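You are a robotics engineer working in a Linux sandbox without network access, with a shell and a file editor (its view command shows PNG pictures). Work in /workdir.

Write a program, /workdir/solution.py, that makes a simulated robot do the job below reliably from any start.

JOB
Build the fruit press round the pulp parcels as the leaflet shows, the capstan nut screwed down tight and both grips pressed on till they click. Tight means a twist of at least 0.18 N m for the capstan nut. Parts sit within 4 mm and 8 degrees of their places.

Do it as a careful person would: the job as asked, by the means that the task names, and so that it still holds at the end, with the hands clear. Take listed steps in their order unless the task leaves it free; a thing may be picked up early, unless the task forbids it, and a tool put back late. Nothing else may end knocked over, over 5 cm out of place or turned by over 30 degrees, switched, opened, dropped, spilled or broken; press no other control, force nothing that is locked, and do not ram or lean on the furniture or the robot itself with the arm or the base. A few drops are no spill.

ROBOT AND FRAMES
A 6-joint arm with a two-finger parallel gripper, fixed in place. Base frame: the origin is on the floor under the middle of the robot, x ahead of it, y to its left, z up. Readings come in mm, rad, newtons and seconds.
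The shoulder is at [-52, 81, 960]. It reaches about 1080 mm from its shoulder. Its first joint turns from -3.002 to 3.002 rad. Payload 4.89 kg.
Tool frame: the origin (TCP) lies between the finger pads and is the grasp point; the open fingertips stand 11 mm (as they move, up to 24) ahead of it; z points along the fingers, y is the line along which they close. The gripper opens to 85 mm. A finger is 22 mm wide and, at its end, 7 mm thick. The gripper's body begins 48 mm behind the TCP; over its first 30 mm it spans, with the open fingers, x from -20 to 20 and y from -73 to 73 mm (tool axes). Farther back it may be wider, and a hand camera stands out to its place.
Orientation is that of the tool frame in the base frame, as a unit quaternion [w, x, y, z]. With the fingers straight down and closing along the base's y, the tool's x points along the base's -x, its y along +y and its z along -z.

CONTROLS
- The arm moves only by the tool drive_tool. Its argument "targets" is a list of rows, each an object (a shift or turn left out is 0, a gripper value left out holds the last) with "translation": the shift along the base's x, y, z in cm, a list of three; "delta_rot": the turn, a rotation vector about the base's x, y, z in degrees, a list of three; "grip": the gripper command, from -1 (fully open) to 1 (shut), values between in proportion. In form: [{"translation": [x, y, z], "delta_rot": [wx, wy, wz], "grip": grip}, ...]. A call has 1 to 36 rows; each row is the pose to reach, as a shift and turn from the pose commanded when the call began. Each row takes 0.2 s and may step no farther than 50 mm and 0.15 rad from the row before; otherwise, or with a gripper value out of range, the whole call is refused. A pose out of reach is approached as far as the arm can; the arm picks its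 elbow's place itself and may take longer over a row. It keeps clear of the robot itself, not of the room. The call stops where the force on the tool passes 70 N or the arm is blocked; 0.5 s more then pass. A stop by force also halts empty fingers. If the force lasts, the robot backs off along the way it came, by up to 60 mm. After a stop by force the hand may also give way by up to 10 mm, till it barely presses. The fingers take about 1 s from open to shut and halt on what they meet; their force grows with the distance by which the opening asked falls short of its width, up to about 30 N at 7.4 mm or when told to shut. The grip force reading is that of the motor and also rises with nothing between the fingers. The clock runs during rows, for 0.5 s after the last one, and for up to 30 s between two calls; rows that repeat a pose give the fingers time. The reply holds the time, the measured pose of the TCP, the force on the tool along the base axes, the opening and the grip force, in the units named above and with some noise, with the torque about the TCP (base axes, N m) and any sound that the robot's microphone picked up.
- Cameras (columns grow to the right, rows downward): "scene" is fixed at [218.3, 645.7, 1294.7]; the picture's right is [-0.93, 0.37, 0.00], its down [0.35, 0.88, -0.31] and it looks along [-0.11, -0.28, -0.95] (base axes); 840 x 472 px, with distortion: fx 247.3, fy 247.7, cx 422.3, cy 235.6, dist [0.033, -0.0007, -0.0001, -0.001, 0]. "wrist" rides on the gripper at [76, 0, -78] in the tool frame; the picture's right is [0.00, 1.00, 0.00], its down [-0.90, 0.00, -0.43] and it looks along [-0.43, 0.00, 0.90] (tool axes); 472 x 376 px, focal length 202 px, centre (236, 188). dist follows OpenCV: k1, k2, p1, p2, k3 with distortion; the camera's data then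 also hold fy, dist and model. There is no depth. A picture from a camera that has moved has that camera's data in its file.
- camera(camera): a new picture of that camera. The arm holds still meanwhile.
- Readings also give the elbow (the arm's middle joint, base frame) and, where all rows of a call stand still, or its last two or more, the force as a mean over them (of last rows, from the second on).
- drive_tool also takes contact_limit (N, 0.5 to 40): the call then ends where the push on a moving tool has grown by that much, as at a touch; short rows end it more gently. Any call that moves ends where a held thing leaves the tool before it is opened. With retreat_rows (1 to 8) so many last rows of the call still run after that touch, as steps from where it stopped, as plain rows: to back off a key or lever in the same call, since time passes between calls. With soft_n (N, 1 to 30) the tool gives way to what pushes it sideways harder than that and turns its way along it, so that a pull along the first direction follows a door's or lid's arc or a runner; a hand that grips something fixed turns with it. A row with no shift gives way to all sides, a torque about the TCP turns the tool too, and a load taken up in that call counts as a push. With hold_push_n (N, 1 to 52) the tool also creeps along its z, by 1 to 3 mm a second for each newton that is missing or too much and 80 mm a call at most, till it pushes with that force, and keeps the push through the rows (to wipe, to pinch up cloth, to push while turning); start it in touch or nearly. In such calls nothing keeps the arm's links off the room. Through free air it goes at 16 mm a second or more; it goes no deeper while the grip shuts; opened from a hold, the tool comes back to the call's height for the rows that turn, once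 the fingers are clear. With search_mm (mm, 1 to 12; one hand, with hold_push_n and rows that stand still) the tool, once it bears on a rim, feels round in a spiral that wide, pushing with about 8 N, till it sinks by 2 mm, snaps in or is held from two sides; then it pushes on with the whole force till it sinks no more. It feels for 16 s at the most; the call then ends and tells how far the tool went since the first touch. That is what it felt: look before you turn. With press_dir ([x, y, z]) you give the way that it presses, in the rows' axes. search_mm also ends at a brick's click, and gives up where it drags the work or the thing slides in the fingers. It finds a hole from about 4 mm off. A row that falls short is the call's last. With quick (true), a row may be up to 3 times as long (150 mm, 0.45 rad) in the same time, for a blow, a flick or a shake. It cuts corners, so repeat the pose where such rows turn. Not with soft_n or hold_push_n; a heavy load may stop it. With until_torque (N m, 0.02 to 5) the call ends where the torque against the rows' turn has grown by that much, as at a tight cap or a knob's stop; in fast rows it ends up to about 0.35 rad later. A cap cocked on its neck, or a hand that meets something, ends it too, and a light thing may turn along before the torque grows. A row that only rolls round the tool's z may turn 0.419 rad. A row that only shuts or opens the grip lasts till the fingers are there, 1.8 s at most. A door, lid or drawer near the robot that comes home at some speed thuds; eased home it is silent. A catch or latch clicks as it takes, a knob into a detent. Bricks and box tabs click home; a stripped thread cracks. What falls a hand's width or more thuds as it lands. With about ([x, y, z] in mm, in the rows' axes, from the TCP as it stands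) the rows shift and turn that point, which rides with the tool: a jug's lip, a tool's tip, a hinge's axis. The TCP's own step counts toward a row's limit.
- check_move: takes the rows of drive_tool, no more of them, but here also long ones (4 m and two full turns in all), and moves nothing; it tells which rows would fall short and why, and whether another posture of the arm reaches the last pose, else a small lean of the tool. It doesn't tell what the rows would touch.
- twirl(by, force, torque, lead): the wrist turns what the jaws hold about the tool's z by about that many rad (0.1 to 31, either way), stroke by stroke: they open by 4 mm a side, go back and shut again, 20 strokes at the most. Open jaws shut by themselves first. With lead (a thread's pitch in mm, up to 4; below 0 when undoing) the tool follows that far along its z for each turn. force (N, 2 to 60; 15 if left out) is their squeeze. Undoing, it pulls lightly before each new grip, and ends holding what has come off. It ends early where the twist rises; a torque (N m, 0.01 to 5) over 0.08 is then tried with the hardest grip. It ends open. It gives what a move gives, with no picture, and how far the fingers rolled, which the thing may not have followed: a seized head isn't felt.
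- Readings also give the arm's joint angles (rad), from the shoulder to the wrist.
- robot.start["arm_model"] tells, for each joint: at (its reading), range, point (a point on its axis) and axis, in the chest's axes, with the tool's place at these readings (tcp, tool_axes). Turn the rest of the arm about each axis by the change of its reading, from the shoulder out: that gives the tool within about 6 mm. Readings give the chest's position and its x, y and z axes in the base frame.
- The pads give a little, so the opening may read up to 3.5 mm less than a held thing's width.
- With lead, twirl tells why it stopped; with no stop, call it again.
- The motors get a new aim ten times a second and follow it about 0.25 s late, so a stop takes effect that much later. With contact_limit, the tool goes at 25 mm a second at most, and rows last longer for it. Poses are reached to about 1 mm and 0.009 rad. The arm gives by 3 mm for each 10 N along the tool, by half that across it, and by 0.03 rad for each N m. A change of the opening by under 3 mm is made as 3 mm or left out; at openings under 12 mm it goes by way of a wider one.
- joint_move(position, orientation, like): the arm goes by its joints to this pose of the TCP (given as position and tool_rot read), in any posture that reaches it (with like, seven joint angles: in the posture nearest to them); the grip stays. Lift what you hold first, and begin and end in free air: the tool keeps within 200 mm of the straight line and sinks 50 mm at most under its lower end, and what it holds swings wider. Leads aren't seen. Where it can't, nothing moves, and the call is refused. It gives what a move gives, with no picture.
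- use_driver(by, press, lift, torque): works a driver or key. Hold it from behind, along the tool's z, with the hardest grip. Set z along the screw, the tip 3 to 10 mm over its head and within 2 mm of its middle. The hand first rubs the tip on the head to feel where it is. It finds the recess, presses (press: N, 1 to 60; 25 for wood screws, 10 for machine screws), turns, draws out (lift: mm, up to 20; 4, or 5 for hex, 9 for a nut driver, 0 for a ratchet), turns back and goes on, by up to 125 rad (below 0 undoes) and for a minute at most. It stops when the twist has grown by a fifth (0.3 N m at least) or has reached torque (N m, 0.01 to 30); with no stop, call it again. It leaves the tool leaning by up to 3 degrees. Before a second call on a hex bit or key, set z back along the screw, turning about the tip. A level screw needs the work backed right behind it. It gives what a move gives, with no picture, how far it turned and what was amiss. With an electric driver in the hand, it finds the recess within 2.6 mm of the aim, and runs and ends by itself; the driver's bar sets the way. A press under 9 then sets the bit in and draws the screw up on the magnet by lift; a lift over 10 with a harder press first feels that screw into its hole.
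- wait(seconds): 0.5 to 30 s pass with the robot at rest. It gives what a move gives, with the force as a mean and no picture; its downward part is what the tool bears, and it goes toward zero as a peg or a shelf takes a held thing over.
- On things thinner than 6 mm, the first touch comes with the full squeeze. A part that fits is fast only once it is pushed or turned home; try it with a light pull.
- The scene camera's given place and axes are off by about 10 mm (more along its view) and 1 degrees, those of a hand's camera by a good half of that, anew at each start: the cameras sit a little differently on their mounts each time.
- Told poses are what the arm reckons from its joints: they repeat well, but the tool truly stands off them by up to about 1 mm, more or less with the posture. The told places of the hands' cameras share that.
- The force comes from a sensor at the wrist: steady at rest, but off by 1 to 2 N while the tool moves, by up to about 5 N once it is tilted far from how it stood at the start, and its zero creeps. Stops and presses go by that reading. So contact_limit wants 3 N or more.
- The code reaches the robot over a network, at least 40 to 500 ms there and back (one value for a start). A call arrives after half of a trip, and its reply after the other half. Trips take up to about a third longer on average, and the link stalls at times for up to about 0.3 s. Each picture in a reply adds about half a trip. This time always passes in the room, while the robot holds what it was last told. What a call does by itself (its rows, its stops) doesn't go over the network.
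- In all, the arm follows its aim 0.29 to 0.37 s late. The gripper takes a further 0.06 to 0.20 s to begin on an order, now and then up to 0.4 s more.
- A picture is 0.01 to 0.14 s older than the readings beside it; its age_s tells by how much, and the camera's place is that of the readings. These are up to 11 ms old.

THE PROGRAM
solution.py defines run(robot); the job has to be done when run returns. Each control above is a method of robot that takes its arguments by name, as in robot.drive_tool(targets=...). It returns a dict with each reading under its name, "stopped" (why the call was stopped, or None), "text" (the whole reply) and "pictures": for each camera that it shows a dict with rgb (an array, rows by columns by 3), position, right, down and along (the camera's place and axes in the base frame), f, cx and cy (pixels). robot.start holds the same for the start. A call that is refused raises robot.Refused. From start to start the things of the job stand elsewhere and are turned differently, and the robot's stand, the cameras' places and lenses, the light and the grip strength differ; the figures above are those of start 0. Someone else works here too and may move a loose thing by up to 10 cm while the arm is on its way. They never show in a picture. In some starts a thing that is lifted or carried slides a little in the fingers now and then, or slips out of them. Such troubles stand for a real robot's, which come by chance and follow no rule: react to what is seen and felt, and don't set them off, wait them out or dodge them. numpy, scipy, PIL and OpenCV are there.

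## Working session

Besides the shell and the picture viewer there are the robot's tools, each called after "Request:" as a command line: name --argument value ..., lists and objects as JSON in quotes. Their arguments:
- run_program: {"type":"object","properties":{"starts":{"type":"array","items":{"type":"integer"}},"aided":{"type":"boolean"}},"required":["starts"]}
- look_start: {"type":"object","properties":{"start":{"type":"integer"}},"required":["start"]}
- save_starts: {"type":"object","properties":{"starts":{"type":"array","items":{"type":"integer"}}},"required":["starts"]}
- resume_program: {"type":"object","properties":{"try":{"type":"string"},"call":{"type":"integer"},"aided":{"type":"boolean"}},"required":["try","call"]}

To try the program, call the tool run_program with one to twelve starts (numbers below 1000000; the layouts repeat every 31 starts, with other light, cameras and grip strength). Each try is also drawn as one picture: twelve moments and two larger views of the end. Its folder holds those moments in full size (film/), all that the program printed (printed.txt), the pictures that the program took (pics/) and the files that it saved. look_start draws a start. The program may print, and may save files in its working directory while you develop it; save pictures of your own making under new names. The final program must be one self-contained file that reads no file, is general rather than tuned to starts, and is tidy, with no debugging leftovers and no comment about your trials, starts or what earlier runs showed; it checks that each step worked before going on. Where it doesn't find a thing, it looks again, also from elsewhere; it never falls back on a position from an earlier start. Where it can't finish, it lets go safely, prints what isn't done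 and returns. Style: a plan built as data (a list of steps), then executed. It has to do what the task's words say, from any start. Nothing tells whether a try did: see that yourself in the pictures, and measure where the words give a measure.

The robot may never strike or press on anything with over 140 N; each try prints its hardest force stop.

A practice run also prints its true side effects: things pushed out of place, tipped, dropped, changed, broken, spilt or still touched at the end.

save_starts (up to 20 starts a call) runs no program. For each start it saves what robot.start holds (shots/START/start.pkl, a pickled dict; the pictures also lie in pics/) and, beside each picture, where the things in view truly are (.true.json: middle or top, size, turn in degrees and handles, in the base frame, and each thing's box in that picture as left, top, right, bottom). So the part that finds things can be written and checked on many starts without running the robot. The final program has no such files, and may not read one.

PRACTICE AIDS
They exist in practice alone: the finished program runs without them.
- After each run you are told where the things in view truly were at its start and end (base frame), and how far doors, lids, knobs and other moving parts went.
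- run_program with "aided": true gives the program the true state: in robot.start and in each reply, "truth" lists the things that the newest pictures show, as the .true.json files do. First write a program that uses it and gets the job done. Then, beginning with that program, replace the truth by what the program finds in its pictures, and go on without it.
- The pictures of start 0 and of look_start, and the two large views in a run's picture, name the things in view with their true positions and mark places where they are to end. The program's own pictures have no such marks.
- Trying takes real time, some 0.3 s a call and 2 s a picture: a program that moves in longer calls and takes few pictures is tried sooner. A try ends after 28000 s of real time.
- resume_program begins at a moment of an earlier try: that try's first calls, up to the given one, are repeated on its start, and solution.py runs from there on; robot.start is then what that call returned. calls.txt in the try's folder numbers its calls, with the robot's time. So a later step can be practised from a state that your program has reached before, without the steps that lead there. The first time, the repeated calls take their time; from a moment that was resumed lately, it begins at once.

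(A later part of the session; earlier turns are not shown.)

Request:
run_program --starts '[298,271,241,275,200,201,202,203,204,205,206,207]'

```text
start 298: the program ran to its end; ended at 906 s after 373 calls; force stops 0; side effects: none; picture: runs/048_start298/film.png
truly, at the start (base frame, mm): fruit press pan middle [518.0, -616.0, 846.0], turned 40.0 degrees; drain disc middle [459.0, -394.0, 758.0], turned 44.0 degrees; pulp parcel middle [722.0, -547.0, 769.0], turned -124.0 degrees; basket half middle [740.0, -153.0, 782.0], turned 2.0 degrees; locking staple middle [145.0, -832.0, 769.0], turned -116.0 degrees; pressing board middle [285.0, -611.0, 757.0], turned 46.0 degrees; pressing block middle [405.0, -713.0, 752.0], turned 43.0 degrees; pulp parcel middle [629.0, -443.0, 769.0], turned 53.0 degrees; basket half middle [833.0, -363.0, 782.0], turned 18.0 degrees; locking staple middle [127.0, -867.0, 769.0], turned -116.0 degrees; pressing board middle [321.0, -675.0, 757.0], turned -135.0 degrees; pressing block middle [377.0, -796.0, 752.0], turned 0.0 degrees; pressure plate middle [165.0, -685.0, 749.0], turned 129.0 degrees; capstan nut middle [284.0, -853.0, 754.0], turned 126.0 degrees; wooden grip middle [201.0, -600.0, 752.0], turned -44.0 degrees; wooden grip middle [369.0, -536.0, 752.0], turned 160.0 degrees
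truly, at the end (base frame, mm): fruit press pan middle [518.0, -616.0, 846.0], turned 40.0 degrees; drain disc middle [509.0, -604.0, 813.0], turned 37.0 degrees; basket half middle [533.0, -633.0, 837.0], turned -140.0 degrees; locking staple middle [572.0, -551.0, 872.0], turned -139.0 degrees; pressing board middle [490.0, -582.0, 874.0], turned 40.0 degrees; pressing block middle [489.0, -618.0, 899.0], turned 41.0 degrees; pulp parcel middle [485.0, -578.0, 828.0], turned 39.0 degrees; basket half middle [485.0, -577.0, 837.0], turned 40.0 degrees; locking staple middle [446.0, -658.0, 872.0], turned 40.0 degrees; pressing board middle [528.0, -627.0, 874.0], turned -140.0 degrees; pressing block middle [528.0, -590.0, 899.0], turned 40.0 degrees; pressure plate middle [509.0, -605.0, 920.0], turned 151.0 degrees; capstan nut middle [508.0, -605.0, 943.0], turned -2.0 degrees; wooden grip middle [563.0, -607.0, 961.0], turned 149.0 degrees; wooden grip middle [453.0, -603.0, 961.0], turned 116.0 degrees; leaflet middle [765.0, -746.0, 873.0], turned -138.0 degrees
The press is built.

start 271: the program ran to its end; ended at 1074 s after 389 calls; force stops 0; side effects: none; picture: runs/048_start271/film.png
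truly, at the start (base frame, mm): fruit press pan middle [527.0, 542.0, 846.0], turned 38.0 degrees; drain disc middle [303.0, 444.0, 758.0], turned 61.0 degrees; pulp parcel middle [352.0, 647.0, 769.0], turned -27.0 degrees; basket half middle [119.0, 704.0, 782.0], turned 170.0 degrees; locking staple middle [694.0, 109.0, 769.0], turned -72.0 degrees; pressing board middle [549.0, 230.0, 757.0], turned 35.0 degrees; pressing block middle [640.0, 413.0, 752.0], turned -44.0 degrees; pulp parcel middle [439.0, 761.0, 769.0], turned 29.0 degrees; basket half middle [228.0, 870.0, 782.0], turned -84.0 degrees; locking staple middle [707.0, 70.0, 769.0], turned -72.0 degrees; pressing board middle [604.0, 321.0, 757.0], turned -45.0 degrees; pressing block middle [749.0, 482.0, 752.0], turned 147.0 degrees; pressure plate middle [719.0, 254.0, 749.0], turned 117.0 degrees; capstan nut middle [808.0, 397.0, 754.0], turned -107.0 degrees; wooden grip middle [477.0, 273.0, 752.0], turned -78.0 degrees; wooden grip middle [695.0, 362.0, 752.0], turned 175.0 degrees
truly, at the end (base frame, mm): fruit press pan middle [527.0, 542.0, 846.0], turned 38.0 degrees; basket half middle [495.0, 583.0, 837.0], turned 38.0 degrees; locking staple middle [452.0, 503.0, 872.0], turned 38.0 degrees; pressing board middle [497.0, 578.0, 874.0], turned 39.0 degrees; pressing block middle [536.0, 568.0, 899.0], turned -41.0 degrees; basket half middle [540.0, 525.0, 837.0], turned -142.0 degrees; locking staple middle [583.0, 604.0, 872.0], turned 38.0 degrees; pressing board middle [535.0, 531.0, 874.0], turned -141.0 degrees; pressing block middle [502.0, 536.0, 899.0], turned -141.0 degrees; pressure plate middle [518.0, 554.0, 920.0], turned 141.0 degrees; capstan nut middle [518.0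, 553.0, 943.0], turned 176.0 degrees; wooden grip middle [573.0, 550.0, 961.0], turned -109.0 degrees; wooden grip middle [463.0, 557.0, 961.0], turned -105.0 degrees; leaflet middle [736.0, 756.0, 873.0], turned -40.0 degrees
The press is built.

start 241: the program ran to its end; ended at 974 s after 373 calls; force stops 0; side effects: none; picture: runs/048_start241/film.png
truly, at the start (base frame, mm): fruit press pan middle [548.0, 681.0, 846.0], turned -34.0 degrees; drain disc middle [254.0, 671.0, 758.0], turned -42.0 degrees; pulp parcel middle [354.0, 779.0, 769.0], turned -45.0 degrees; basket half middle [99.0, 846.0, 782.0], turned 89.0 degrees; locking staple middle [686.0, 237.0, 769.0], turned -30.0 degrees; pressing board middle [493.0, 412.0, 757.0], turned -54.0 degrees; pressing block middle [698.0, 565.0, 752.0], turned -69.0 degrees; pulp parcel middle [453.0, 893.0, 769.0], turned 49.0 degrees; basket half middle [218.0, 947.0, 782.0], turned 140.0 degrees; locking staple middle [721.0, 217.0, 769.0], turned -30.0 degrees; pressing board middle [628.0, 421.0, 757.0], turned 137.0 degrees; pressing block middle [822.0, 631.0, 752.0], turned -5.0 degrees; pressure plate middle [868.0, 393.0, 749.0], turned 33.0 degrees; capstan nut middle [766.0, 357.0, 754.0], turned -42.0 degrees; wooden grip middle [759.0, 474.0, 752.0], turned -147.0 degrees; wooden grip middle [379.0, 550.0, 752.0], turned -101.0 degrees
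truly, at the end (base frame, mm): fruit press pan middle [548.0, 681.0, 846.0], turned -34.0 degrees; drain disc middle [557.0, 694.0, 813.0], turned -60.0 degrees; basket half middle [537.0, 663.0, 837.0], turned 146.0 degrees; locking staple middle [489.0, 739.0, 872.0], turned -34.0 degrees; pressing board middle [541.0, 668.0, 874.0], turned 146.0 degrees; pressing block middle [539.0, 707.0, 899.0], turned -34.0 degrees; basket half middle [578.0, 723.0, 837.0], turned -34.0 degrees; locking staple middle [627.0, 646.0, 872.0], turned -34.0 degrees; pressing board middle [574.0, 718.0, 874.0], turned -34.0 degrees; pressing block middle [578.0, 680.0, 899.0], turned -34.0 degrees; pressure plate middle [558.0, 694.0, 920.0], turned 59.0 degrees; capstan nut middle [556.0, 694.0, 943.0], turned -73.0 degrees; wooden grip middle [573.0, 641.0, 961.0], turned -135.0 degrees; wooden grip middle [540.0, 746.0, 961.0], turned -160.0 degrees; leaflet middle [703.0, 903.0, 873.0], turned -41.0 degrees
The press is built.

start 275: the program ran to its end; ended at 985 s after 398 calls; force stops 0; side effects: none; picture: runs/048_start275/film.png
truly, at the start (base frame, mm): fruit press pan middle [460.0, 601.0, 846.0], turned -45.0 degrees; drain disc middle [212.0, 643.0, 758.0], turned 159.0 degrees; pulp parcel middle [338.0, 849.0, 769.0], turned 102.0 degrees; basket half middle [113.0, 806.0, 782.0], turned -45.0 degrees; locking staple middle [693.0, 261.0, 769.0], turned -44.0 degrees; pressing board middle [484.0, 349.0, 757.0], turned -94.0 degrees; pressing block middle [696.0, 580.0, 752.0], turned -139.0 degrees; pulp parcel middle [301.0, 733.0, 769.0], turned -56.0 degrees; basket half middle [187.0, 857.0, 782.0], turned -42.0 degrees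; locking staple middle [722.0, 233.0, 769.0], turned -44.0 degrees; pressing board middle [588.0, 462.0, 757.0], turned -58.0 degrees; pressing block middle [766.0, 377.0, 752.0], turned 100.0 degrees; pressure plate middle [819.0, 508.0, 749.0], turned -118.0 degrees; capstan nut middle [792.0, 196.0, 754.0], turned -139.0 degrees; wooden grip middle [642.0, 540.0, 752.0], turned 97.0 degrees; wooden grip middle [534.0, 234.0, 752.0], turned 128.0 degrees
truly, at the end (base frame, mm): fruit press pan middle [460.0, 601.0, 846.0], turned -45.0 degrees; drain disc middle [470.0, 612.0, 813.0], turned 131.0 degrees; basket half middle [444.0, 586.0, 837.0], turned 135.0 degrees; locking staple middle [527.0, 554.0, 872.0], turned 134.0 degrees; pressing board middle [448.0, 591.0, 874.0], turned 135.0 degrees; pressing block middle [452.0, 628.0, 899.0], turned 134.0 degrees; basket half middle [495.0, 637.0, 837.0], turned -45.0 degrees; locking staple middle [410.0, 671.0, 872.0], turned 134.0 degrees; pressing board middle [490.0, 633.0, 874.0], turned -45.0 degrees; pressing block middle [486.0, 595.0, 899.0], turned 135.0 degrees; pressure plate middle [469.0, 612.0, 920.0], turned -39.0 degrees; capstan nut middle [470.0, 612.0, 943.0], turned -86.0 degrees; wooden grip middle [466.0, 666.0, 961.0], turned -96.0 degrees; wooden grip middle [474.0, 557.0, 961.0], turned -108.0 degrees; leaflet middle [688.0, 881.0, 873.0], turned -36.0 degrees
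The press is built.

start 200: the program ran to its end; ended at 1164 s after 452 calls; force stops 0; side effects: none; picture: runs/048_start200/film.png
truly, at the start (base frame, mm): fruit press pan middle [791.0, 194.0, 846.0], turned -85.0 degrees; drain disc middle [841.0, 405.0, 758.0], turned 91.0 degrees; pulp parcel middle [696.0, 383.0, 769.0], turned 174.0 degrees; basket half middle [684.0, 596.0, 782.0], turned 82.0 degrees; locking staple middle [782.0, -138.0, 769.0], turned -115.0 degrees; pressing board middle [614.0, 102.0, 757.0], turned -92.0 degrees; pressing block middle [834.0, -48.0, 752.0], turned 166.0 degrees; pulp parcel middle [949.0, 581.0, 769.0], turned 69.0 degrees; basket half middle [838.0, 581.0, 782.0], turned -104.0 degrees; locking staple middle [765.0, -175.0, 769.0], turned -115.0 degrees; pressing board middle [1014.0, -119.0, 757.0], turned -173.0 degrees; pressing block middle [986.0, -43.0, 752.0], turned -82.0 degrees; pressure plate middle [671.0, -360.0, 749.0], turned -41.0 degrees; capstan nut middle [723.0, 10.0, 754.0], turned -33.0 degrees; wooden grip middle [684.0, -184.0, 752.0], turned -97.0 degrees; wooden grip middle [769.0, -279.0, 752.0], turned 159.0 degrees
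truly, at the end (base frame, mm): fruit press pan middle [791.0, 194.0, 846.0], turned -85.0 degrees; basket half middle [769.0, 191.0, 837.0], turned 95.0 degrees; locking staple middle [799.0, 277.0, 872.0], turned 96.0 degrees; pressing board middle [834.0, 197.0, 874.0], turned -85.0 degrees; pressing block middle [803.0, 218.0, 899.0], turned 95.0 degrees; basket half middle [842.0, 198.0, 837.0], turned -85.0 degrees; locking staple middle [812.0, 113.0, 872.0], turned -83.0 degrees; pressing board middle [776.0, 192.0, 874.0], turned 95.0 degrees; pressing block middle [807.0, 171.0, 899.0], turned -86.0 degrees; pressure plate middle [806.0, 194.0, 920.0], turned 5.0 degrees; capstan nut middle [805.0, 195.0, 943.0], turned -128.0 degrees; wooden grip middle [772.0, 151.0, 961.0], turned -165.0 degrees; wooden grip middle [839.0, 239.0, 961.0], turned 158.0 degrees; leaflet middle [1120.0, 273.0, 873.0], turned -76.0 degrees
The press is built.

start 201: the program ran to its end; ended at 1005 s after 361 calls; force stops 0; side effects: none; picture: runs/048_start201/film.png
truly, at the start (base frame, mm): fruit press pan middle [828.0, 99.0, 846.0], turned -92.0 degrees; drain disc middle [687.0, 327.0, 758.0], turned 103.0 degrees; pulp parcel middle [983.0, 301.0, 769.0], turned 92.0 degrees; basket half middle [723.0, 547.0, 782.0], turned -82.0 degrees; locking staple middle [707.0, -232.0, 769.0], turned -80.0 degrees; pressing board middle [651.0, -116.0, 757.0], turned -7.0 degrees; pressing block middle [974.0, -140.0, 752.0], turned 68.0 degrees; pulp parcel middle [852.0, 354.0, 769.0], turned 12.0 degrees; basket half middle [993.0, 490.0, 782.0], turned -32.0 degrees; locking staple middle [713.0, -272.0, 769.0], turned -80.0 degrees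; pressing board middle [775.0, -100.0, 757.0], turned -69.0 degrees; pressing block middle [1044.0, -225.0, 752.0], turned -97.0 degrees; pressure plate middle [825.0, -334.0, 749.0], turned -70.0 degrees; capstan nut middle [718.0, -442.0, 754.0], turned -161.0 degrees; wooden grip middle [593.0, -355.0, 752.0], turned -146.0 degrees; wooden grip middle [707.0, -370.0, 752.0], turned -38.0 degrees
truly, at the end (base frame, mm): fruit press pan middle [828.0, 99.0, 846.0], turned -92.0 degrees; basket half middle [881.0, 98.0, 837.0], turned -91.0 degrees; locking staple middle [843.0, 16.0, 872.0], turned 88.0 degrees; pressing board middle [815.0, 98.0, 874.0], turned 89.0 degrees; pressing block middle [846.0, 74.0, 899.0], turned 89.0 degrees; basket half middle [808.0, 99.0, 837.0], turned 89.0 degrees; locking staple middle [847.0, 181.0, 872.0], turned -92.0 degrees; pressing board middle [875.0, 98.0, 874.0], turned -91.0 degrees; pressing block middle [847.0, 122.0, 899.0], turned -91.0 degrees; pressure plate middle [844.0, 99.0, 920.0], turned -42.0 degrees; capstan nut middle [843.0, 98.0, 943.0], turned 43.0 degrees; wooden grip middle [803.0, 61.0, 961.0], turned -151.0 degrees; wooden grip middle [884.0, 136.0, 961.0], turned -152.0 degrees; leaflet middle [1145.0, 64.0, 873.0], turned -87.0 degrees
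The press is built.

start 202: the program ran to its end; ended at 1215 s after 428 calls; force stops 0; side effects: none; picture: runs/048_start202/film.png
truly, at the start (base frame, mm): fruit press pan middle [700.0, 150.0, 846.0], turned -90.0 degrees; drain disc middle [541.0, 391.0, 758.0], turned 37.0 degrees; pulp parcel middle [805.0, 336.0, 769.0], turned -172.0 degrees; basket half middle [530.0, 613.0, 782.0], turned -88.0 degrees; locking staple middle [561.0, -141.0, 769.0], turned -83.0 degrees; pressing board middle [762.0, -23.0, 757.0], turned -92.0 degrees; pressing block middle [887.0, 88.0, 752.0], turned 148.0 degrees; pulp parcel middle [829.0, 525.0, 769.0], turned -75.0 degrees; basket half middle [686.0, 505.0, 782.0], turned 97.0 degrees; locking staple middle [565.0, -181.0, 769.0], turned -83.0 degrees; pressing board middle [794.0, -238.0, 757.0], turned -174.0 degrees; pressing block middle [653.0, -107.0, 752.0], turned 138.0 degrees; pressure plate middle [666.0, -318.0, 749.0], turned 77.0 degrees; capstan nut middle [855.0, -41.0, 754.0], turned 102.0 degrees; wooden grip middle [542.0, -338.0, 752.0], turned 156.0 degrees; wooden grip middle [647.0, 6.0, 752.0], turned -159.0 degrees
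truly, at the end (base frame, mm): fruit press pan middle [700.0, 150.0, 846.0], turned -90.0 degrees; basket half middle [751.0, 150.0, 837.0], turned -90.0 degrees; locking staple middle [714.0, 66.0, 872.0], turned 91.0 degrees; pressing board middle [743.0, 150.0, 874.0], turned -90.0 degrees; pressing block middle [715.0, 125.0, 899.0], turned 89.0 degrees; basket half middle [678.0, 150.0, 837.0], turned 89.0 degrees; locking staple middle [715.0, 234.0, 872.0], turned 90.0 degrees; pressing board middle [684.0, 149.0, 874.0], turned 89.0 degrees; pressing block middle [714.0, 173.0, 899.0], turned 89.0 degrees; pressure plate middle [715.0, 149.0, 920.0], turned 120.0 degrees; capstan nut middle [715.0, 150.0, 943.0], turned -131.0 degrees; wooden grip middle [751.0, 191.0, 961.0], turned 166.0 degrees; wooden grip middle [679.0, 109.0, 961.0], turned -177.0 degrees; leaflet middle [1046.0, 171.0, 873.0], turned -91.0 degrees
The press is built.

start 203: the program ran to its end; ended at 1036 s after 422 calls; force stops 0; side effects: none; picture: runs/048_start203/film.png
truly, at the start (base frame, mm): fruit press pan middle [650.0, -150.0, 846.0], turned -90.0 degrees; drain disc middle [523.0, 32.0, 758.0], turned -84.0 degrees; pulp parcel middle [640.0, 63.0, 769.0], turned -95.0 degrees; basket half middle [504.0, 234.0, 782.0], turned -83.0 degrees; locking staple middle [532.0, -571.0, 769.0], turned -77.0 degrees; pressing board middle [501.0, -363.0, 757.0], turned 89.0 degrees; pressing block middle [823.0, -65.0, 752.0], turned 159.0 degrees; pulp parcel middle [735.0, 80.0, 769.0], turned 41.0 degrees; basket half middle [721.0, 320.0, 782.0], turned 21.0 degrees; locking staple middle [541.0, -610.0, 769.0], turned -77.0 degrees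; pressing board middle [518.0, -477.0, 757.0], turned 179.0 degrees; pressing block middle [713.0, -309.0, 752.0], turned 117.0 degrees; pressure plate middle [742.0, -488.0, 749.0], turned 22.0 degrees; capstan nut middle [767.0, -625.0, 754.0], turned -47.0 degrees; wooden grip middle [625.0, -663.0, 752.0], turned 45.0 degrees; wooden grip middle [442.0, -623.0, 752.0], turned -149.0 degrees
truly, at the end (base frame, mm): fruit press pan middle [650.0, -150.0, 846.0], turned -90.0 degrees; basket half middle [628.0, -150.0, 837.0], turned 90.0 degrees; locking staple middle [665.0, -68.0, 872.0], turned -92.0 degrees; pressing board middle [635.0, -150.0, 874.0], turned 90.0 degrees; pressing block middle [663.0, -174.0, 899.0], turned -90.0 degrees; basket half middle [701.0, -150.0, 837.0], turned -90.0 degrees; locking staple middle [665.0, -234.0, 872.0], turned -91.0 degrees; pressing board middle [693.0, -150.0, 874.0], turned -90.0 degrees; pressing block middle [665.0, -126.0, 899.0], turned 90.0 degrees; pressure plate middle [666.0, -151.0, 920.0], turned 37.0 degrees; capstan nut middle [665.0, -150.0, 943.0], turned -131.0 degrees; wooden grip middle [629.0, -191.0, 961.0], turned -167.0 degrees; wooden grip middle [701.0, -109.0, 961.0], turned -172.0 degrees; leaflet middle [1003.0, -71.0, 873.0], turned -98.0 degrees
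The press is built.

start 204: the program ran to its end; ended at 853 s after 327 calls; force stops 0; side effects: none; picture: runs/048_start204/film.png
truly, at the start (base frame, mm): fruit press pan middle [716.0, 91.0, 846.0], turned -89.0 degrees; drain disc middle [647.0, 341.0, 758.0], turned -79.0 degrees; pulp parcel middle [896.0, 375.0, 769.0], turned 100.0 degrees; basket half middle [614.0, 529.0, 782.0], turned -91.0 degrees; locking staple middle [641.0, -279.0, 769.0], turned -110.0 degrees; pressing board middle [619.0, -134.0, 757.0], turned -41.0 degrees; pressing block middle [899.0, 53.0, 752.0], turned 42.0 degrees; pulp parcel middle [785.0, 252.0, 769.0], turned 174.0 degrees; basket half middle [796.0, 510.0, 782.0], turned -1.0 degrees; locking staple middle [627.0, -317.0, 769.0], turned -110.0 degrees; pressing board middle [905.0, -365.0, 757.0], turned 91.0 degrees; pressing block middle [819.0, -74.0, 752.0], turned -163.0 degrees; pressure plate middle [909.0, -198.0, 749.0], turned 82.0 degrees; capstan nut middle [713.0, -385.0, 754.0], turned 92.0 degrees; wooden grip middle [577.0, -407.0, 752.0], turned -133.0 degrees; wooden grip middle [549.0, -29.0, 752.0], turned 14.0 degrees
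truly, at the end (base frame, mm): fruit press pan middle [716.0, 91.0, 846.0], turned -89.0 degrees; drain disc middle [732.0, 92.0, 813.0], turned -108.0 degrees; basket half middle [768.0, 93.0, 837.0], turned -89.0 degrees; locking staple middle [734.0, 11.0, 872.0], turned -89.0 degrees; pressing board middle [762.0, 94.0, 874.0], turned -89.0 degrees; pressing block middle [734.0, 70.0, 899.0], turned 91.0 degrees; basket half middle [696.0, 92.0, 837.0], turned 91.0 degrees; locking staple middle [731.0, 177.0, 872.0], turned -89.0 degrees; pressing board middle [702.0, 93.0, 874.0], turned 91.0 degrees; pressing block middle [732.0, 118.0, 899.0], turned 91.0 degrees; pressure plate middle [732.0, 92.0, 920.0], turned 109.0 degrees; capstan nut middle [731.0, 91.0, 943.0], turned 43.0 degrees; wooden grip middle [772.0, 129.0, 961.0], turned -156.0 degrees; wooden grip middle [691.0, 54.0, 961.0], turned -148.0 degrees; leaflet middle [1080.0, 181.0, 873.0], turned -96.0 degrees
The press is built.

start 205: the program ran to its end; ended at 1603 s after 602 calls; force stops 0; side effects: none; picture: runs/048_start205/film.png
truly, at the start (base frame, mm): fruit press pan middle [518.0, -616.0, 846.0], turned 40.0 degrees; drain disc middle [459.0, -394.0, 758.0], turned 44.0 degrees; pulp parcel middle [722.0, -547.0, 769.0], turned -124.0 degrees; basket half middle [740.0, -153.0, 782.0], turned 2.0 degrees; locking staple middle [145.0, -832.0, 769.0], turned -116.0 degrees; pressing board middle [285.0, -611.0, 757.0], turned 46.0 degrees; pressing block middle [405.0, -713.0, 752.0], turned 43.0 degrees; pulp parcel middle [629.0, -443.0, 769.0], turned 53.0 degrees; basket half middle [833.0, -363.0, 782.0], turned 18.0 degrees; locking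 staple middle [127.0, -867.0, 769.0], turned -116.0 degrees; pressing board middle [321.0, -675.0, 757.0], turned -135.0 degrees; pressing block middle [377.0, -796.0, 752.0], turned 0.0 degrees; pressure plate middle [165.0, -685.0, 749.0], turned 129.0 degrees; capstan nut middle [284.0, -853.0, 754.0], turned 126.0 degrees; wooden grip middle [201.0, -600.0, 752.0], turned -44.0 degrees; wooden grip middle [369.0, -536.0, 752.0], turned 160.0 degrees
truly, at the end (base frame, mm): fruit press pan middle [518.0, -616.0, 846.0], turned 40.0 degrees; pulp parcel middle [531.0, -634.0, 828.0], turned -139.0 degrees; basket half middle [532.0, -632.0, 837.0], turned -140.0 degrees; locking staple middle [573.0, -550.0, 872.0], turned -140.0 degrees; pressing board middle [528.0, -626.0, 874.0], turned -140.0 degrees; pressing block middle [529.0, -588.0, 899.0], turned -140.0 degrees; basket half middle [486.0, -576.0, 837.0], turned 40.0 degrees; locking staple middle [445.0, -657.0, 872.0], turned -141.0 degrees; pressing board middle [490.0, -580.0, 874.0], turned 40.0 degrees; pressing block middle [491.0, -618.0, 899.0], turned 40.0 degrees; pressure plate middle [509.0, -604.0, 920.0], turned 151.0 degrees; capstan nut middle [508.0, -605.0, 943.0], turned -3.0 degrees; wooden grip middle [549.0, -572.0, 889.0], turned -125.0 degrees; wooden grip middle [369.0, -536.0, 752.0], turned 160.0 degrees; leaflet middle [765.0, -746.0, 873.0], turned -138.0 degrees
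Stopped: a grip was not found
Not done: first grip pressed on; second grip pressed on; check that the nut is still tight

start 206: the program ran to its end; ended at 1012 s after 419 calls; force stops 0; side effects: none; picture: runs/048_start206/film.png
truly, at the start (base frame, mm): fruit press pan middle [830.0, -30.0, 846.0], turned -3.0 degrees; drain disc middle [626.0, 73.0, 758.0], turned 111.0 degrees; pulp parcel middle [950.0, 328.0, 769.0], turned -85.0 degrees; basket half middle [639.0, 318.0, 782.0], turned -101.0 degrees; locking staple middle [629.0, -338.0, 769.0], turned -80.0 degrees; pressing board middle [750.0, -404.0, 757.0], turned -4.0 degrees; pressing block middle [586.0, -173.0, 752.0], turned 138.0 degrees; pulp parcel middle [784.0, 148.0, 769.0], turned 154.0 degrees; basket half middle [786.0, 404.0, 782.0], turned -123.0 degrees; locking staple middle [636.0, -378.0, 769.0], turned -80.0 degrees; pressing board middle [694.0, -235.0, 757.0], turned -96.0 degrees; pressing block middle [864.0, -194.0, 752.0], turned -66.0 degrees; pressure plate middle [902.0, -341.0, 749.0], turned 88.0 degrees; capstan nut middle [734.0, -553.0, 754.0], turned -161.0 degrees; wooden grip middle [667.0, -37.0, 752.0], turned -16.0 degrees; wooden grip middle [645.0, -441.0, 752.0], turned 10.0 degrees
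truly, at the end (base frame, mm): fruit press pan middle [830.0, -30.0, 846.0], turned -3.0 degrees; pulp parcel middle [831.0, 20.0, 828.0], turned -3.0 degrees; basket half middle [833.0, 19.0, 837.0], turned -3.0 degrees; locking staple middle [748.0, -12.0, 872.0], turned -3.0 degrees; pressing board middle [833.0, 12.0, 874.0], turned -4.0 degrees; pressing block middle [808.0, -16.0, 899.0], turned 175.0 degrees; basket half middle [829.0, -53.0, 837.0], turned 177.0 degrees; locking staple middle [914.0, -21.0, 872.0], turned -3.0 degrees; pressing board middle [828.0, -48.0, 874.0], turned 173.0 degrees; pressing block middle [855.0, -20.0, 899.0], turned -4.0 degrees; pressure plate middle [832.0, -15.0, 920.0], turned 84.0 degrees; capstan nut middle [831.0, -15.0, 943.0], turned 140.0 degrees; wooden grip middle [873.0, -51.0, 961.0], turned -149.0 degrees; wooden grip middle [789.0, 20.0, 961.0], turned -164.0 degrees; leaflet middle [1065.0, -79.0, 873.0], turned -91.0 degrees
The press is built.

start 207: the program ran to its end; ended at 1012 s after 413 calls; force stops 0; side effects: none; picture: runs/048_start207/film.png
truly, at the start (base frame, mm): fruit press pan middle [431.0, 649.0, 846.0], turned -48.0 degrees; drain disc middle [190.0, 614.0, 758.0], turned -43.0 degrees; pulp parcel middle [301.0, 774.0, 769.0], turned -12.0 degrees; basket half middle [42.0, 783.0, 782.0], turned -41.0 degrees; locking staple middle [578.0, 212.0, 769.0], turned -82.0 degrees; pressing board middle [414.0, 355.0, 757.0], turned -40.0 degrees; pressing block middle [792.0, 496.0, 752.0], turned -69.0 degrees; pulp parcel middle [323.0, 934.0, 769.0], turned 178.0 degrees; basket half middle [130.0, 850.0, 782.0], turned -47.0 degrees; locking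 staple middle [584.0, 172.0, 769.0], turned -82.0 degrees; pressing board middle [510.0, 433.0, 757.0], turned -50.0 degrees; pressing block middle [278.0, 483.0, 752.0], turned 54.0 degrees; pressure plate middle [585.0, 509.0, 749.0], turned 123.0 degrees; capstan nut middle [658.0, 558.0, 754.0], turned -52.0 degrees; wooden grip middle [685.0, 451.0, 752.0], turned -47.0 degrees; wooden grip middle [520.0, 315.0, 752.0], turned -149.0 degrees
truly, at the end (base frame, mm): fruit press pan middle [431.0, 649.0, 846.0], turned -48.0 degrees; basket half middle [415.0, 635.0, 837.0], turned 132.0 degrees; locking staple middle [386.0, 721.0, 872.0], turned -48.0 degrees; pressing board middle [420.0, 639.0, 874.0], turned 132.0 degrees; pressing block middle [457.0, 641.0, 899.0], turned -48.0 degrees; basket half middle [469.0, 683.0, 837.0], turned -48.0 degrees; locking staple middle [497.0, 596.0, 872.0], turned -49.0 degrees; pressing board middle [464.0, 679.0, 874.0], turned -48.0 degrees; pressing block middle [426.0, 678.0, 899.0], turned -48.0 degrees; pressure plate middle [442.0, 659.0, 920.0], turned 159.0 degrees; capstan nut middle [442.0, 659.0, 943.0], turned 89.0 degrees; wooden grip middle [443.0, 714.0, 961.0], turned -90.0 degrees; wooden grip middle [440.0, 604.0, 961.0], turned -123.0 degrees; leaflet middle [683.0, 810.0, 873.0], turned -30.0 degrees
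The press is built.
```

```bash
cd /workdir; awk '/first grip pressed on/{p=1} p' runs/048_start205/log.txt | cut -c1-220 | grep -v ' {} z.*[0-9] $' | head -70; for r in runs/048_*; do echo $r $(grep -c '!!!!!' $r/log.txt); grep '!!!!!' $r/log.txt | cut -c1-110| head -12; done
```

```text
[314 849s] ===== 14 first grip pressed on real 1113 cpu 79
[314 849s] move grip lean 0 cost 2.6 tilt 38 cam low w 23 back [0. 0. 0.] -> press tilt 48 lean 86 at [ 202. -600.  751.] r 616 cpu 0.2
[316 854s] recheck grip True [ 1.6  0.1 -1.7] [-0.  -0.4 -0. ] ag 0.81 at [ 202. -602.  751.]
[318 859s]   drive_tool {'contact_limit': 6.0} z 769.3 F [0.8, 0.9, 0.1] T [-0.09, 0.02, -0.11] op 38.4 0.0 
[319 860s]   drive_tool {} z 769.3 F [0.8, 1.1, 0.3] T [-0.11, 0.03, -0.12] op 23.7 41.7 mean force: [0.8, 1.12, 0.09]
[320 862s]   drive_tool {'contact_limit': 18.0} z 794.1 F [1.2, 1.1, -0.6] T [-0.16, 0.03, -0.15] op 23.7 41.8 
[321 862s] held grip True [ 0.3 -0.1  0.1] [ 0.5 -0.3 -0.6] ag 0.59 n 165 fits 2 op 23.7 Fz -0.6
[323 871s] held grip True [-3.5 -0.   6. ] [ 0.1 29.3  0.1] ag 0.63 n 100 fits 33 op 23.7 Fz 0.3
[323 871s] press [ 0.3 -0.5  0.3 -0.2] ag 0.53 n 765 own [0.3 0.4 0.5]
[325 878s]   drive_tool {'contact_limit': 6.0} z 988.5 F [0.7, -0.1, 0.3] T [0.02, 0.06, 0.01] op 23.7 42.1 stopped in row 17: the force on the tool changed by as much as was asked; the commanded pose now lies on the row
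[325 878s] lowered grip [-0.4  0.1 -1.4]
[326 880s]   drive_tool {} z 988.8 F [0.8, 0.1, 0.5] T [0.0, 0.07, 0.01] op 32.1 0.0 mean force: [0.71, -0.03, 0.35]
[328 883s]   drive_tool {} z 1031.1 F [1.0, 0.4, -0.4] T [-0.08, 0.08, -0.04] op 32.1 0.0 mean force: [0.85, 0.35, -0.39]
[330 889s] press [-0.6 -0.1 -0.2  0.1] ag 0.68 n 2813 own [0.5 0.5 0.5]
[330 889s] onpress grip ag 0.42 n 159 [ 39.3 -35.  200.9] [ 0.   0.  17.8] moved [-2.3  0.2 -0.3]
[331 892s]   drive_tool {} z 1027.7 F [0.0, -0.1, 0.9] T [0.0, -0.01, 0.04] op 0.0 31.3 mean force: [-0.04, -0.03, 0.71]
[333 896s]   drive_tool {'contact_limit': 6.0} z 998.7 F [0.1, -0.1, 0.6] T [0.0, -0.01, 0.04] op 0.0 31.2 
[334 897s] !!!!! Setback the grip did not click
[335 898s]   wait {'seconds': 0.5} z 1029.0 F [0.6, -0.5, 0.1] T [0.06, 0.08, 0.02] op 0.0 31.0 mean force: [0.71, -0.44, -0.1]
[336 900s] recover -> None
[336 900s] ===== 14 first grip pressed on real 1160 cpu 82
[337 901s]   drive_tool {} z 1049.5 F [0.0, -0.9, 0.0] T [0.11, -0.01, 0.01] op 0.0 31.7 mean force: [0.1, -0.77, -0.02]
[343 912s] press [ 0.3  0.  -0.   0. ] ag 0.71 n 2730 own [0.2 0.2 0.3]
[343 912s] fallen grip score 1.00 lean 0 bottom 0.0 at [ 367. -535.  750.] up [0.  1.  0.1] cpu 2
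[349 928s] fallen grip score 1.13 lean 0 bottom 0.0 at [ 369. -535.  750.] up [0.  1.  0.1] cpu 1
[349 928s] seek grip -> None
[349 928s] move grip lean 0 cost 4.7 tilt 0 cam low w 23 back [0. 0. 0.] -> press tilt 86 lean 86 at [ 342. -719.  751.] r 772 cpu 0.2
[351 933s] recheck grip False [-0.  0. -0.] [0. 0. 0.] ag 0.05 at [ 342. -719.  751.]
[351 933s] !!!!! Setback the grip was not where it had been
[352 935s]   wait {'seconds': 0.5} z 807.8 F [0.3, -0.1, 0.7] T [-0.02, 0.05, 0.01] op 85.2 0.1 mean force: [0.41, -0.07, 0.78]
[353 937s] recover -> None
[353 937s] ===== 14 first grip pressed on real 1186 cpu 86
[359 949s] fallen grip score 0.28 lean 0 bottom 128.3 at [ 205. -577.  879.] up [-0.   1.   0.1] cpu 4
[381 999s] fallen grip score 0.42 lean 6 bottom 70.3 at [867.  80. 823.] up [-0.1  1.   0.2] cpu 4
[387 1019s] fallen grip score 0.37 lean 85 bottom 169.6 at [797.  -4. 931.] up [ 0.   0.2 -1. ] cpu 3
[393 1036s] fallen grip score 0.37 lean 61 bottom 115.6 at [820.  51. 877.] up [ 0.   0.5 -0.8] cpu 2
[399 1052s] fallen grip score 0.00 lean 86 bottom 0.0 at [  0.   0. 760.] up [0. 0. 1.] cpu 3
[405 1071s] fallen grip score 0.12 lean 47 bottom 143.4 at [ 489. -287.  905.] up [0.1 0.6 0.8] cpu 4
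[411 1089s] press [-0.   0.3  0.1 -0. ] ag 0.67 n 2987 own [0.1 0.3 0.2]
[411 1089s] fallen grip score 0.69 lean 0 bottom 0.0 at [ 335. -401.  750.] up [-0.   1.   0.1] cpu 5
[417 1111s] fallen grip score 0.39 lean 0 bottom 2.6 at [ 332. -398.  753.] up [0.  1.  0.1] cpu 2
[417 1111s] seek grip -> None
[417 1111s] move grip lean 0 cost 3.8 tilt 14 cam low w 23 back [0. 0. 0.] -> press tilt 72 lean 86 at [ 335. -401.  750.] r 486 cpu 0.2
[419 1116s] recheck grip True [ 7.1 -3.  42.8] [  0.  176.8  12.1] ag 0.50 at [ 331. -394.  750.]
[419 1116s] !!!!! Setback the grip needs another grasp
[420 1117s]   wait {'seconds': 0.5} z 809.4 F [-0.6, 0.3, 1.0] T [-0.03, -0.08, 0.07] op 85.2 0.1 mean force: [-0.57, 0.32, 1.06]
[421 1119s] recover -> None
[421 1119s] ===== 14 first grip pressed on real 1326 cpu 118
[421 1119s] move grip lean 0 cost 4.0 tilt 14 cam low w 23 back [0. 0. 0.] -> press tilt 72 lean 86 at [ 331. -394.  750.] r 478 cpu 0.2
[423 1126s] recheck grip False [0. 0. 0.] [ 0. -0. -0.] ag 0.14 at [ 331. -394.  750.]
[423 1126s] !!!!! Setback the grip was not where it had been
[424 1128s]   wait {'seconds': 0.5} z 809.6 F [1.0, -0.7, 0.8] T [0.06, 0.12, 0.06] op 85.2 0.0 mean force: [1.01, -0.51, 0.66]
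[425 1130s] recover -> None
[425 1130s] ===== 14 first grip pressed on real 1333 cpu 119
[431 1143s] fallen grip score 0.24 lean 12 bottom 0.0 at [ 332. -392.  753.] up [ 0.   1.  -0.1] cpu 3
[453 1189s] fallen grip score 0.00 lean 86 bottom 0.0 at [  0.   0. 760.] up [0. 0. 1.] cpu 2
[459 1207s] fallen grip score 0.00 lean 86 bottom 0.0 at [  0.   0. 760.] up [0. 0. 1.] cpu 1
[465 1223s] fallen grip score 0.00 lean 86 bottom 0.0 at [  0.   0. 760.] up [0. 0. 1.] cpu 0
[471 1236s] fallen grip score 0.00 lean 86 bottom 0.0 at [  0.   0. 760.] up [0. 0. 1.] cpu 1
[477 1251s] press [ 0.4  0.1 -0.1 -0.2] ag 0.73 n 3129 own [0.3 0.4 0.6]
[477 1251s] fallen grip score 0.55 lean 0 bottom 0.0 at [ 320. -411.  750.] up [-0.   1.   0.1] cpu 5
[483 1273s] fallen grip score 0.33 lean 23 bottom 135.2 at [ 387. -399.  890.] up [ 0.1  0.9 -0.3] cpu 3
[489 1287s] press [-1.  -1.1  0.2  0.1] ag 0.72 n 2732 own [0.4 0.4 0.2]
[489 1287s] fallen grip score 0.60 lean 0 bottom 122.5 at [ 569. -316.  873.] up [0.  1.  0.1] cpu 4
[495 1310s] fallen grip score 0.00 lean 86 bottom 0.0 at [  0.   0. 760.] up [0. 0. 1.] cpu 2
[495 1310s] seek grip -> None
[495 1310s] move grip lean 0 cost 4.4 tilt 38 cam low w 23 back [0. 0. 0.] -> press tilt 48 lean 86 at [ 569. -316.  873.] r 600 cpu 0.2
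[497 1315s] recheck grip False [0. 0. 0.] [-0.  0.  0.] ag 0.11 at [ 569. -316.  873.]
[497 1315s] !!!!! Setback the grip was not where it had been
[498 1316s]   wait {'seconds': 0.5} z 932.0 F [-1.1, 1.4, 1.4] T [-0.09, -0.18, 0.22] op 85.2 0.0 mean force: [-1.07, 1.44, 1.37]
runs/048_start200 3
[63 158s] !!!!! Setback the arm was stopped: stopped in row 8: the held thing left the tool; the commanded pos
[106 259s] !!!!! Setback the parcel was not where it had been
[358 947s] !!!!! Setback the grip does not go into its place
runs/048_start201 1
[186 453s] !!!!! Setback the board was not where it had been
runs/048_start202 3
[301 884s] !!!!! Setback the grip needs another grasp
[312 909s] !!!!! Setback the press was not where it had been
[342 1002s] !!!!! Setback the press was not where it had been
runs/048_start203 3
[99 218s] !!!!! Setback the arm was stopped: stopped in row 6: the held thing left the tool; the commanded pos
[224 479s] !!!!! Setback the board was not where it had been
[275 578s] !!!!! Setback the arm was stopped: stopped in row 9: the held thing left the tool; the commanded po
runs/048_start204 0
runs/048_start205 6
[334 897s] !!!!! Setback the grip did not click
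[351 933s] !!!!! Setback the grip was not where it had been
[419 1116s] !!!!! Setback the grip needs another grasp
[423 1126s] !!!!! Setback the grip was not where it had been
[497 1315s] !!!!! Setback the grip was not where it had been
[600 1600s] !!!!! Trouble a grip was not found
runs/048_start206 1
[274 581s] !!!!! Setback the arm was stopped: stopped in row 6: the held thing left the tool; the commanded po
runs/048_start207 1
[307 655s] !!!!! Setback the arm was stopped: stopped in row 8: the held thing left the tool; the commanded po
runs/048_start241 1
[57 135s] !!!!! Setback the parcel was not where it had been
runs/048_start271 2
[207 476s] !!!!! Setback the arm was stopped: stopped in row 6: the held thing left the tool; the commanded po
[253 584s] !!!!! Setback the block does not stay in its place
runs/048_start275 0
runs/048_start298 0
```

```bash
cd /workdir/v; cat show.py; ls ../runs/048_start205/dbg | sed -n '/^32/p;/^33/p;/^34/p'; OMP_NUM_THREADS=1 python3 show.py 048_start205 321 323_held 330_on 343_press; grep -n "grip" ../runs/048_start205/log.txt | head -3 | cut -c1-600
```

```text
import sys,glob,cv2,u
d=(glob.glob('/workdir/runs/'+sys.argv[1]) or sorted(glob.glob('/workdir/runs/*'+sys.argv[1]+'*')))[-1]
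fs=[f for a in sys.argv[2:] for f in sorted(glob.glob(d+'/dbg/'+a+'*'))]
n=len(fs);sc=1 if n==1 else .8 if n<=2 else .55 if n<=6 else .4
print([f.split('/')[-1] for f in fs])
u.sheet([cv2.resize(cv2.imread(f),None,fx=sc,fy=sc,interpolation=cv2.INTER_AREA) for f in fs],min(n,2 if n<=2 else 3 if n<=6 else 4))
321_held.jpg
323_held.jpg
323_press.jpg
330_on.jpg
330_press.jpg
343_fallen.jpg
343_press.jpg
349_fallen.jpg
['321_held.jpg', '323_held.jpg', '330_on.jpg', '343_press.jpg']
2:[54 112s] pan [ 508.6 -603.8  739.5] [ 0.   0.  39.9] mount [ 0.6  1.4 -3.3] [-0.3  0.3 -0.2] stock block 1.29 block 1.28 plate 1.22 parcel 1.19 board 1.19 grip 1.16 disc 1.12 grip 1.09 half 1.09 parcel 1.09 nut 1.08 half 1.03 staple 1.00 staple 1.00 leaflet 0.42 holder 1.00 cpu 33
265:[314 849s] ===== 14 first grip pressed on real 1113 cpu 79
266:[314 849s] move grip lean 0 cost 2.6 tilt 38 cam low w 23 back [0. 0. 0.] -> press tilt 48 lean 86 at [ 202. -600.  751.] r 616 cpu 0.2
```

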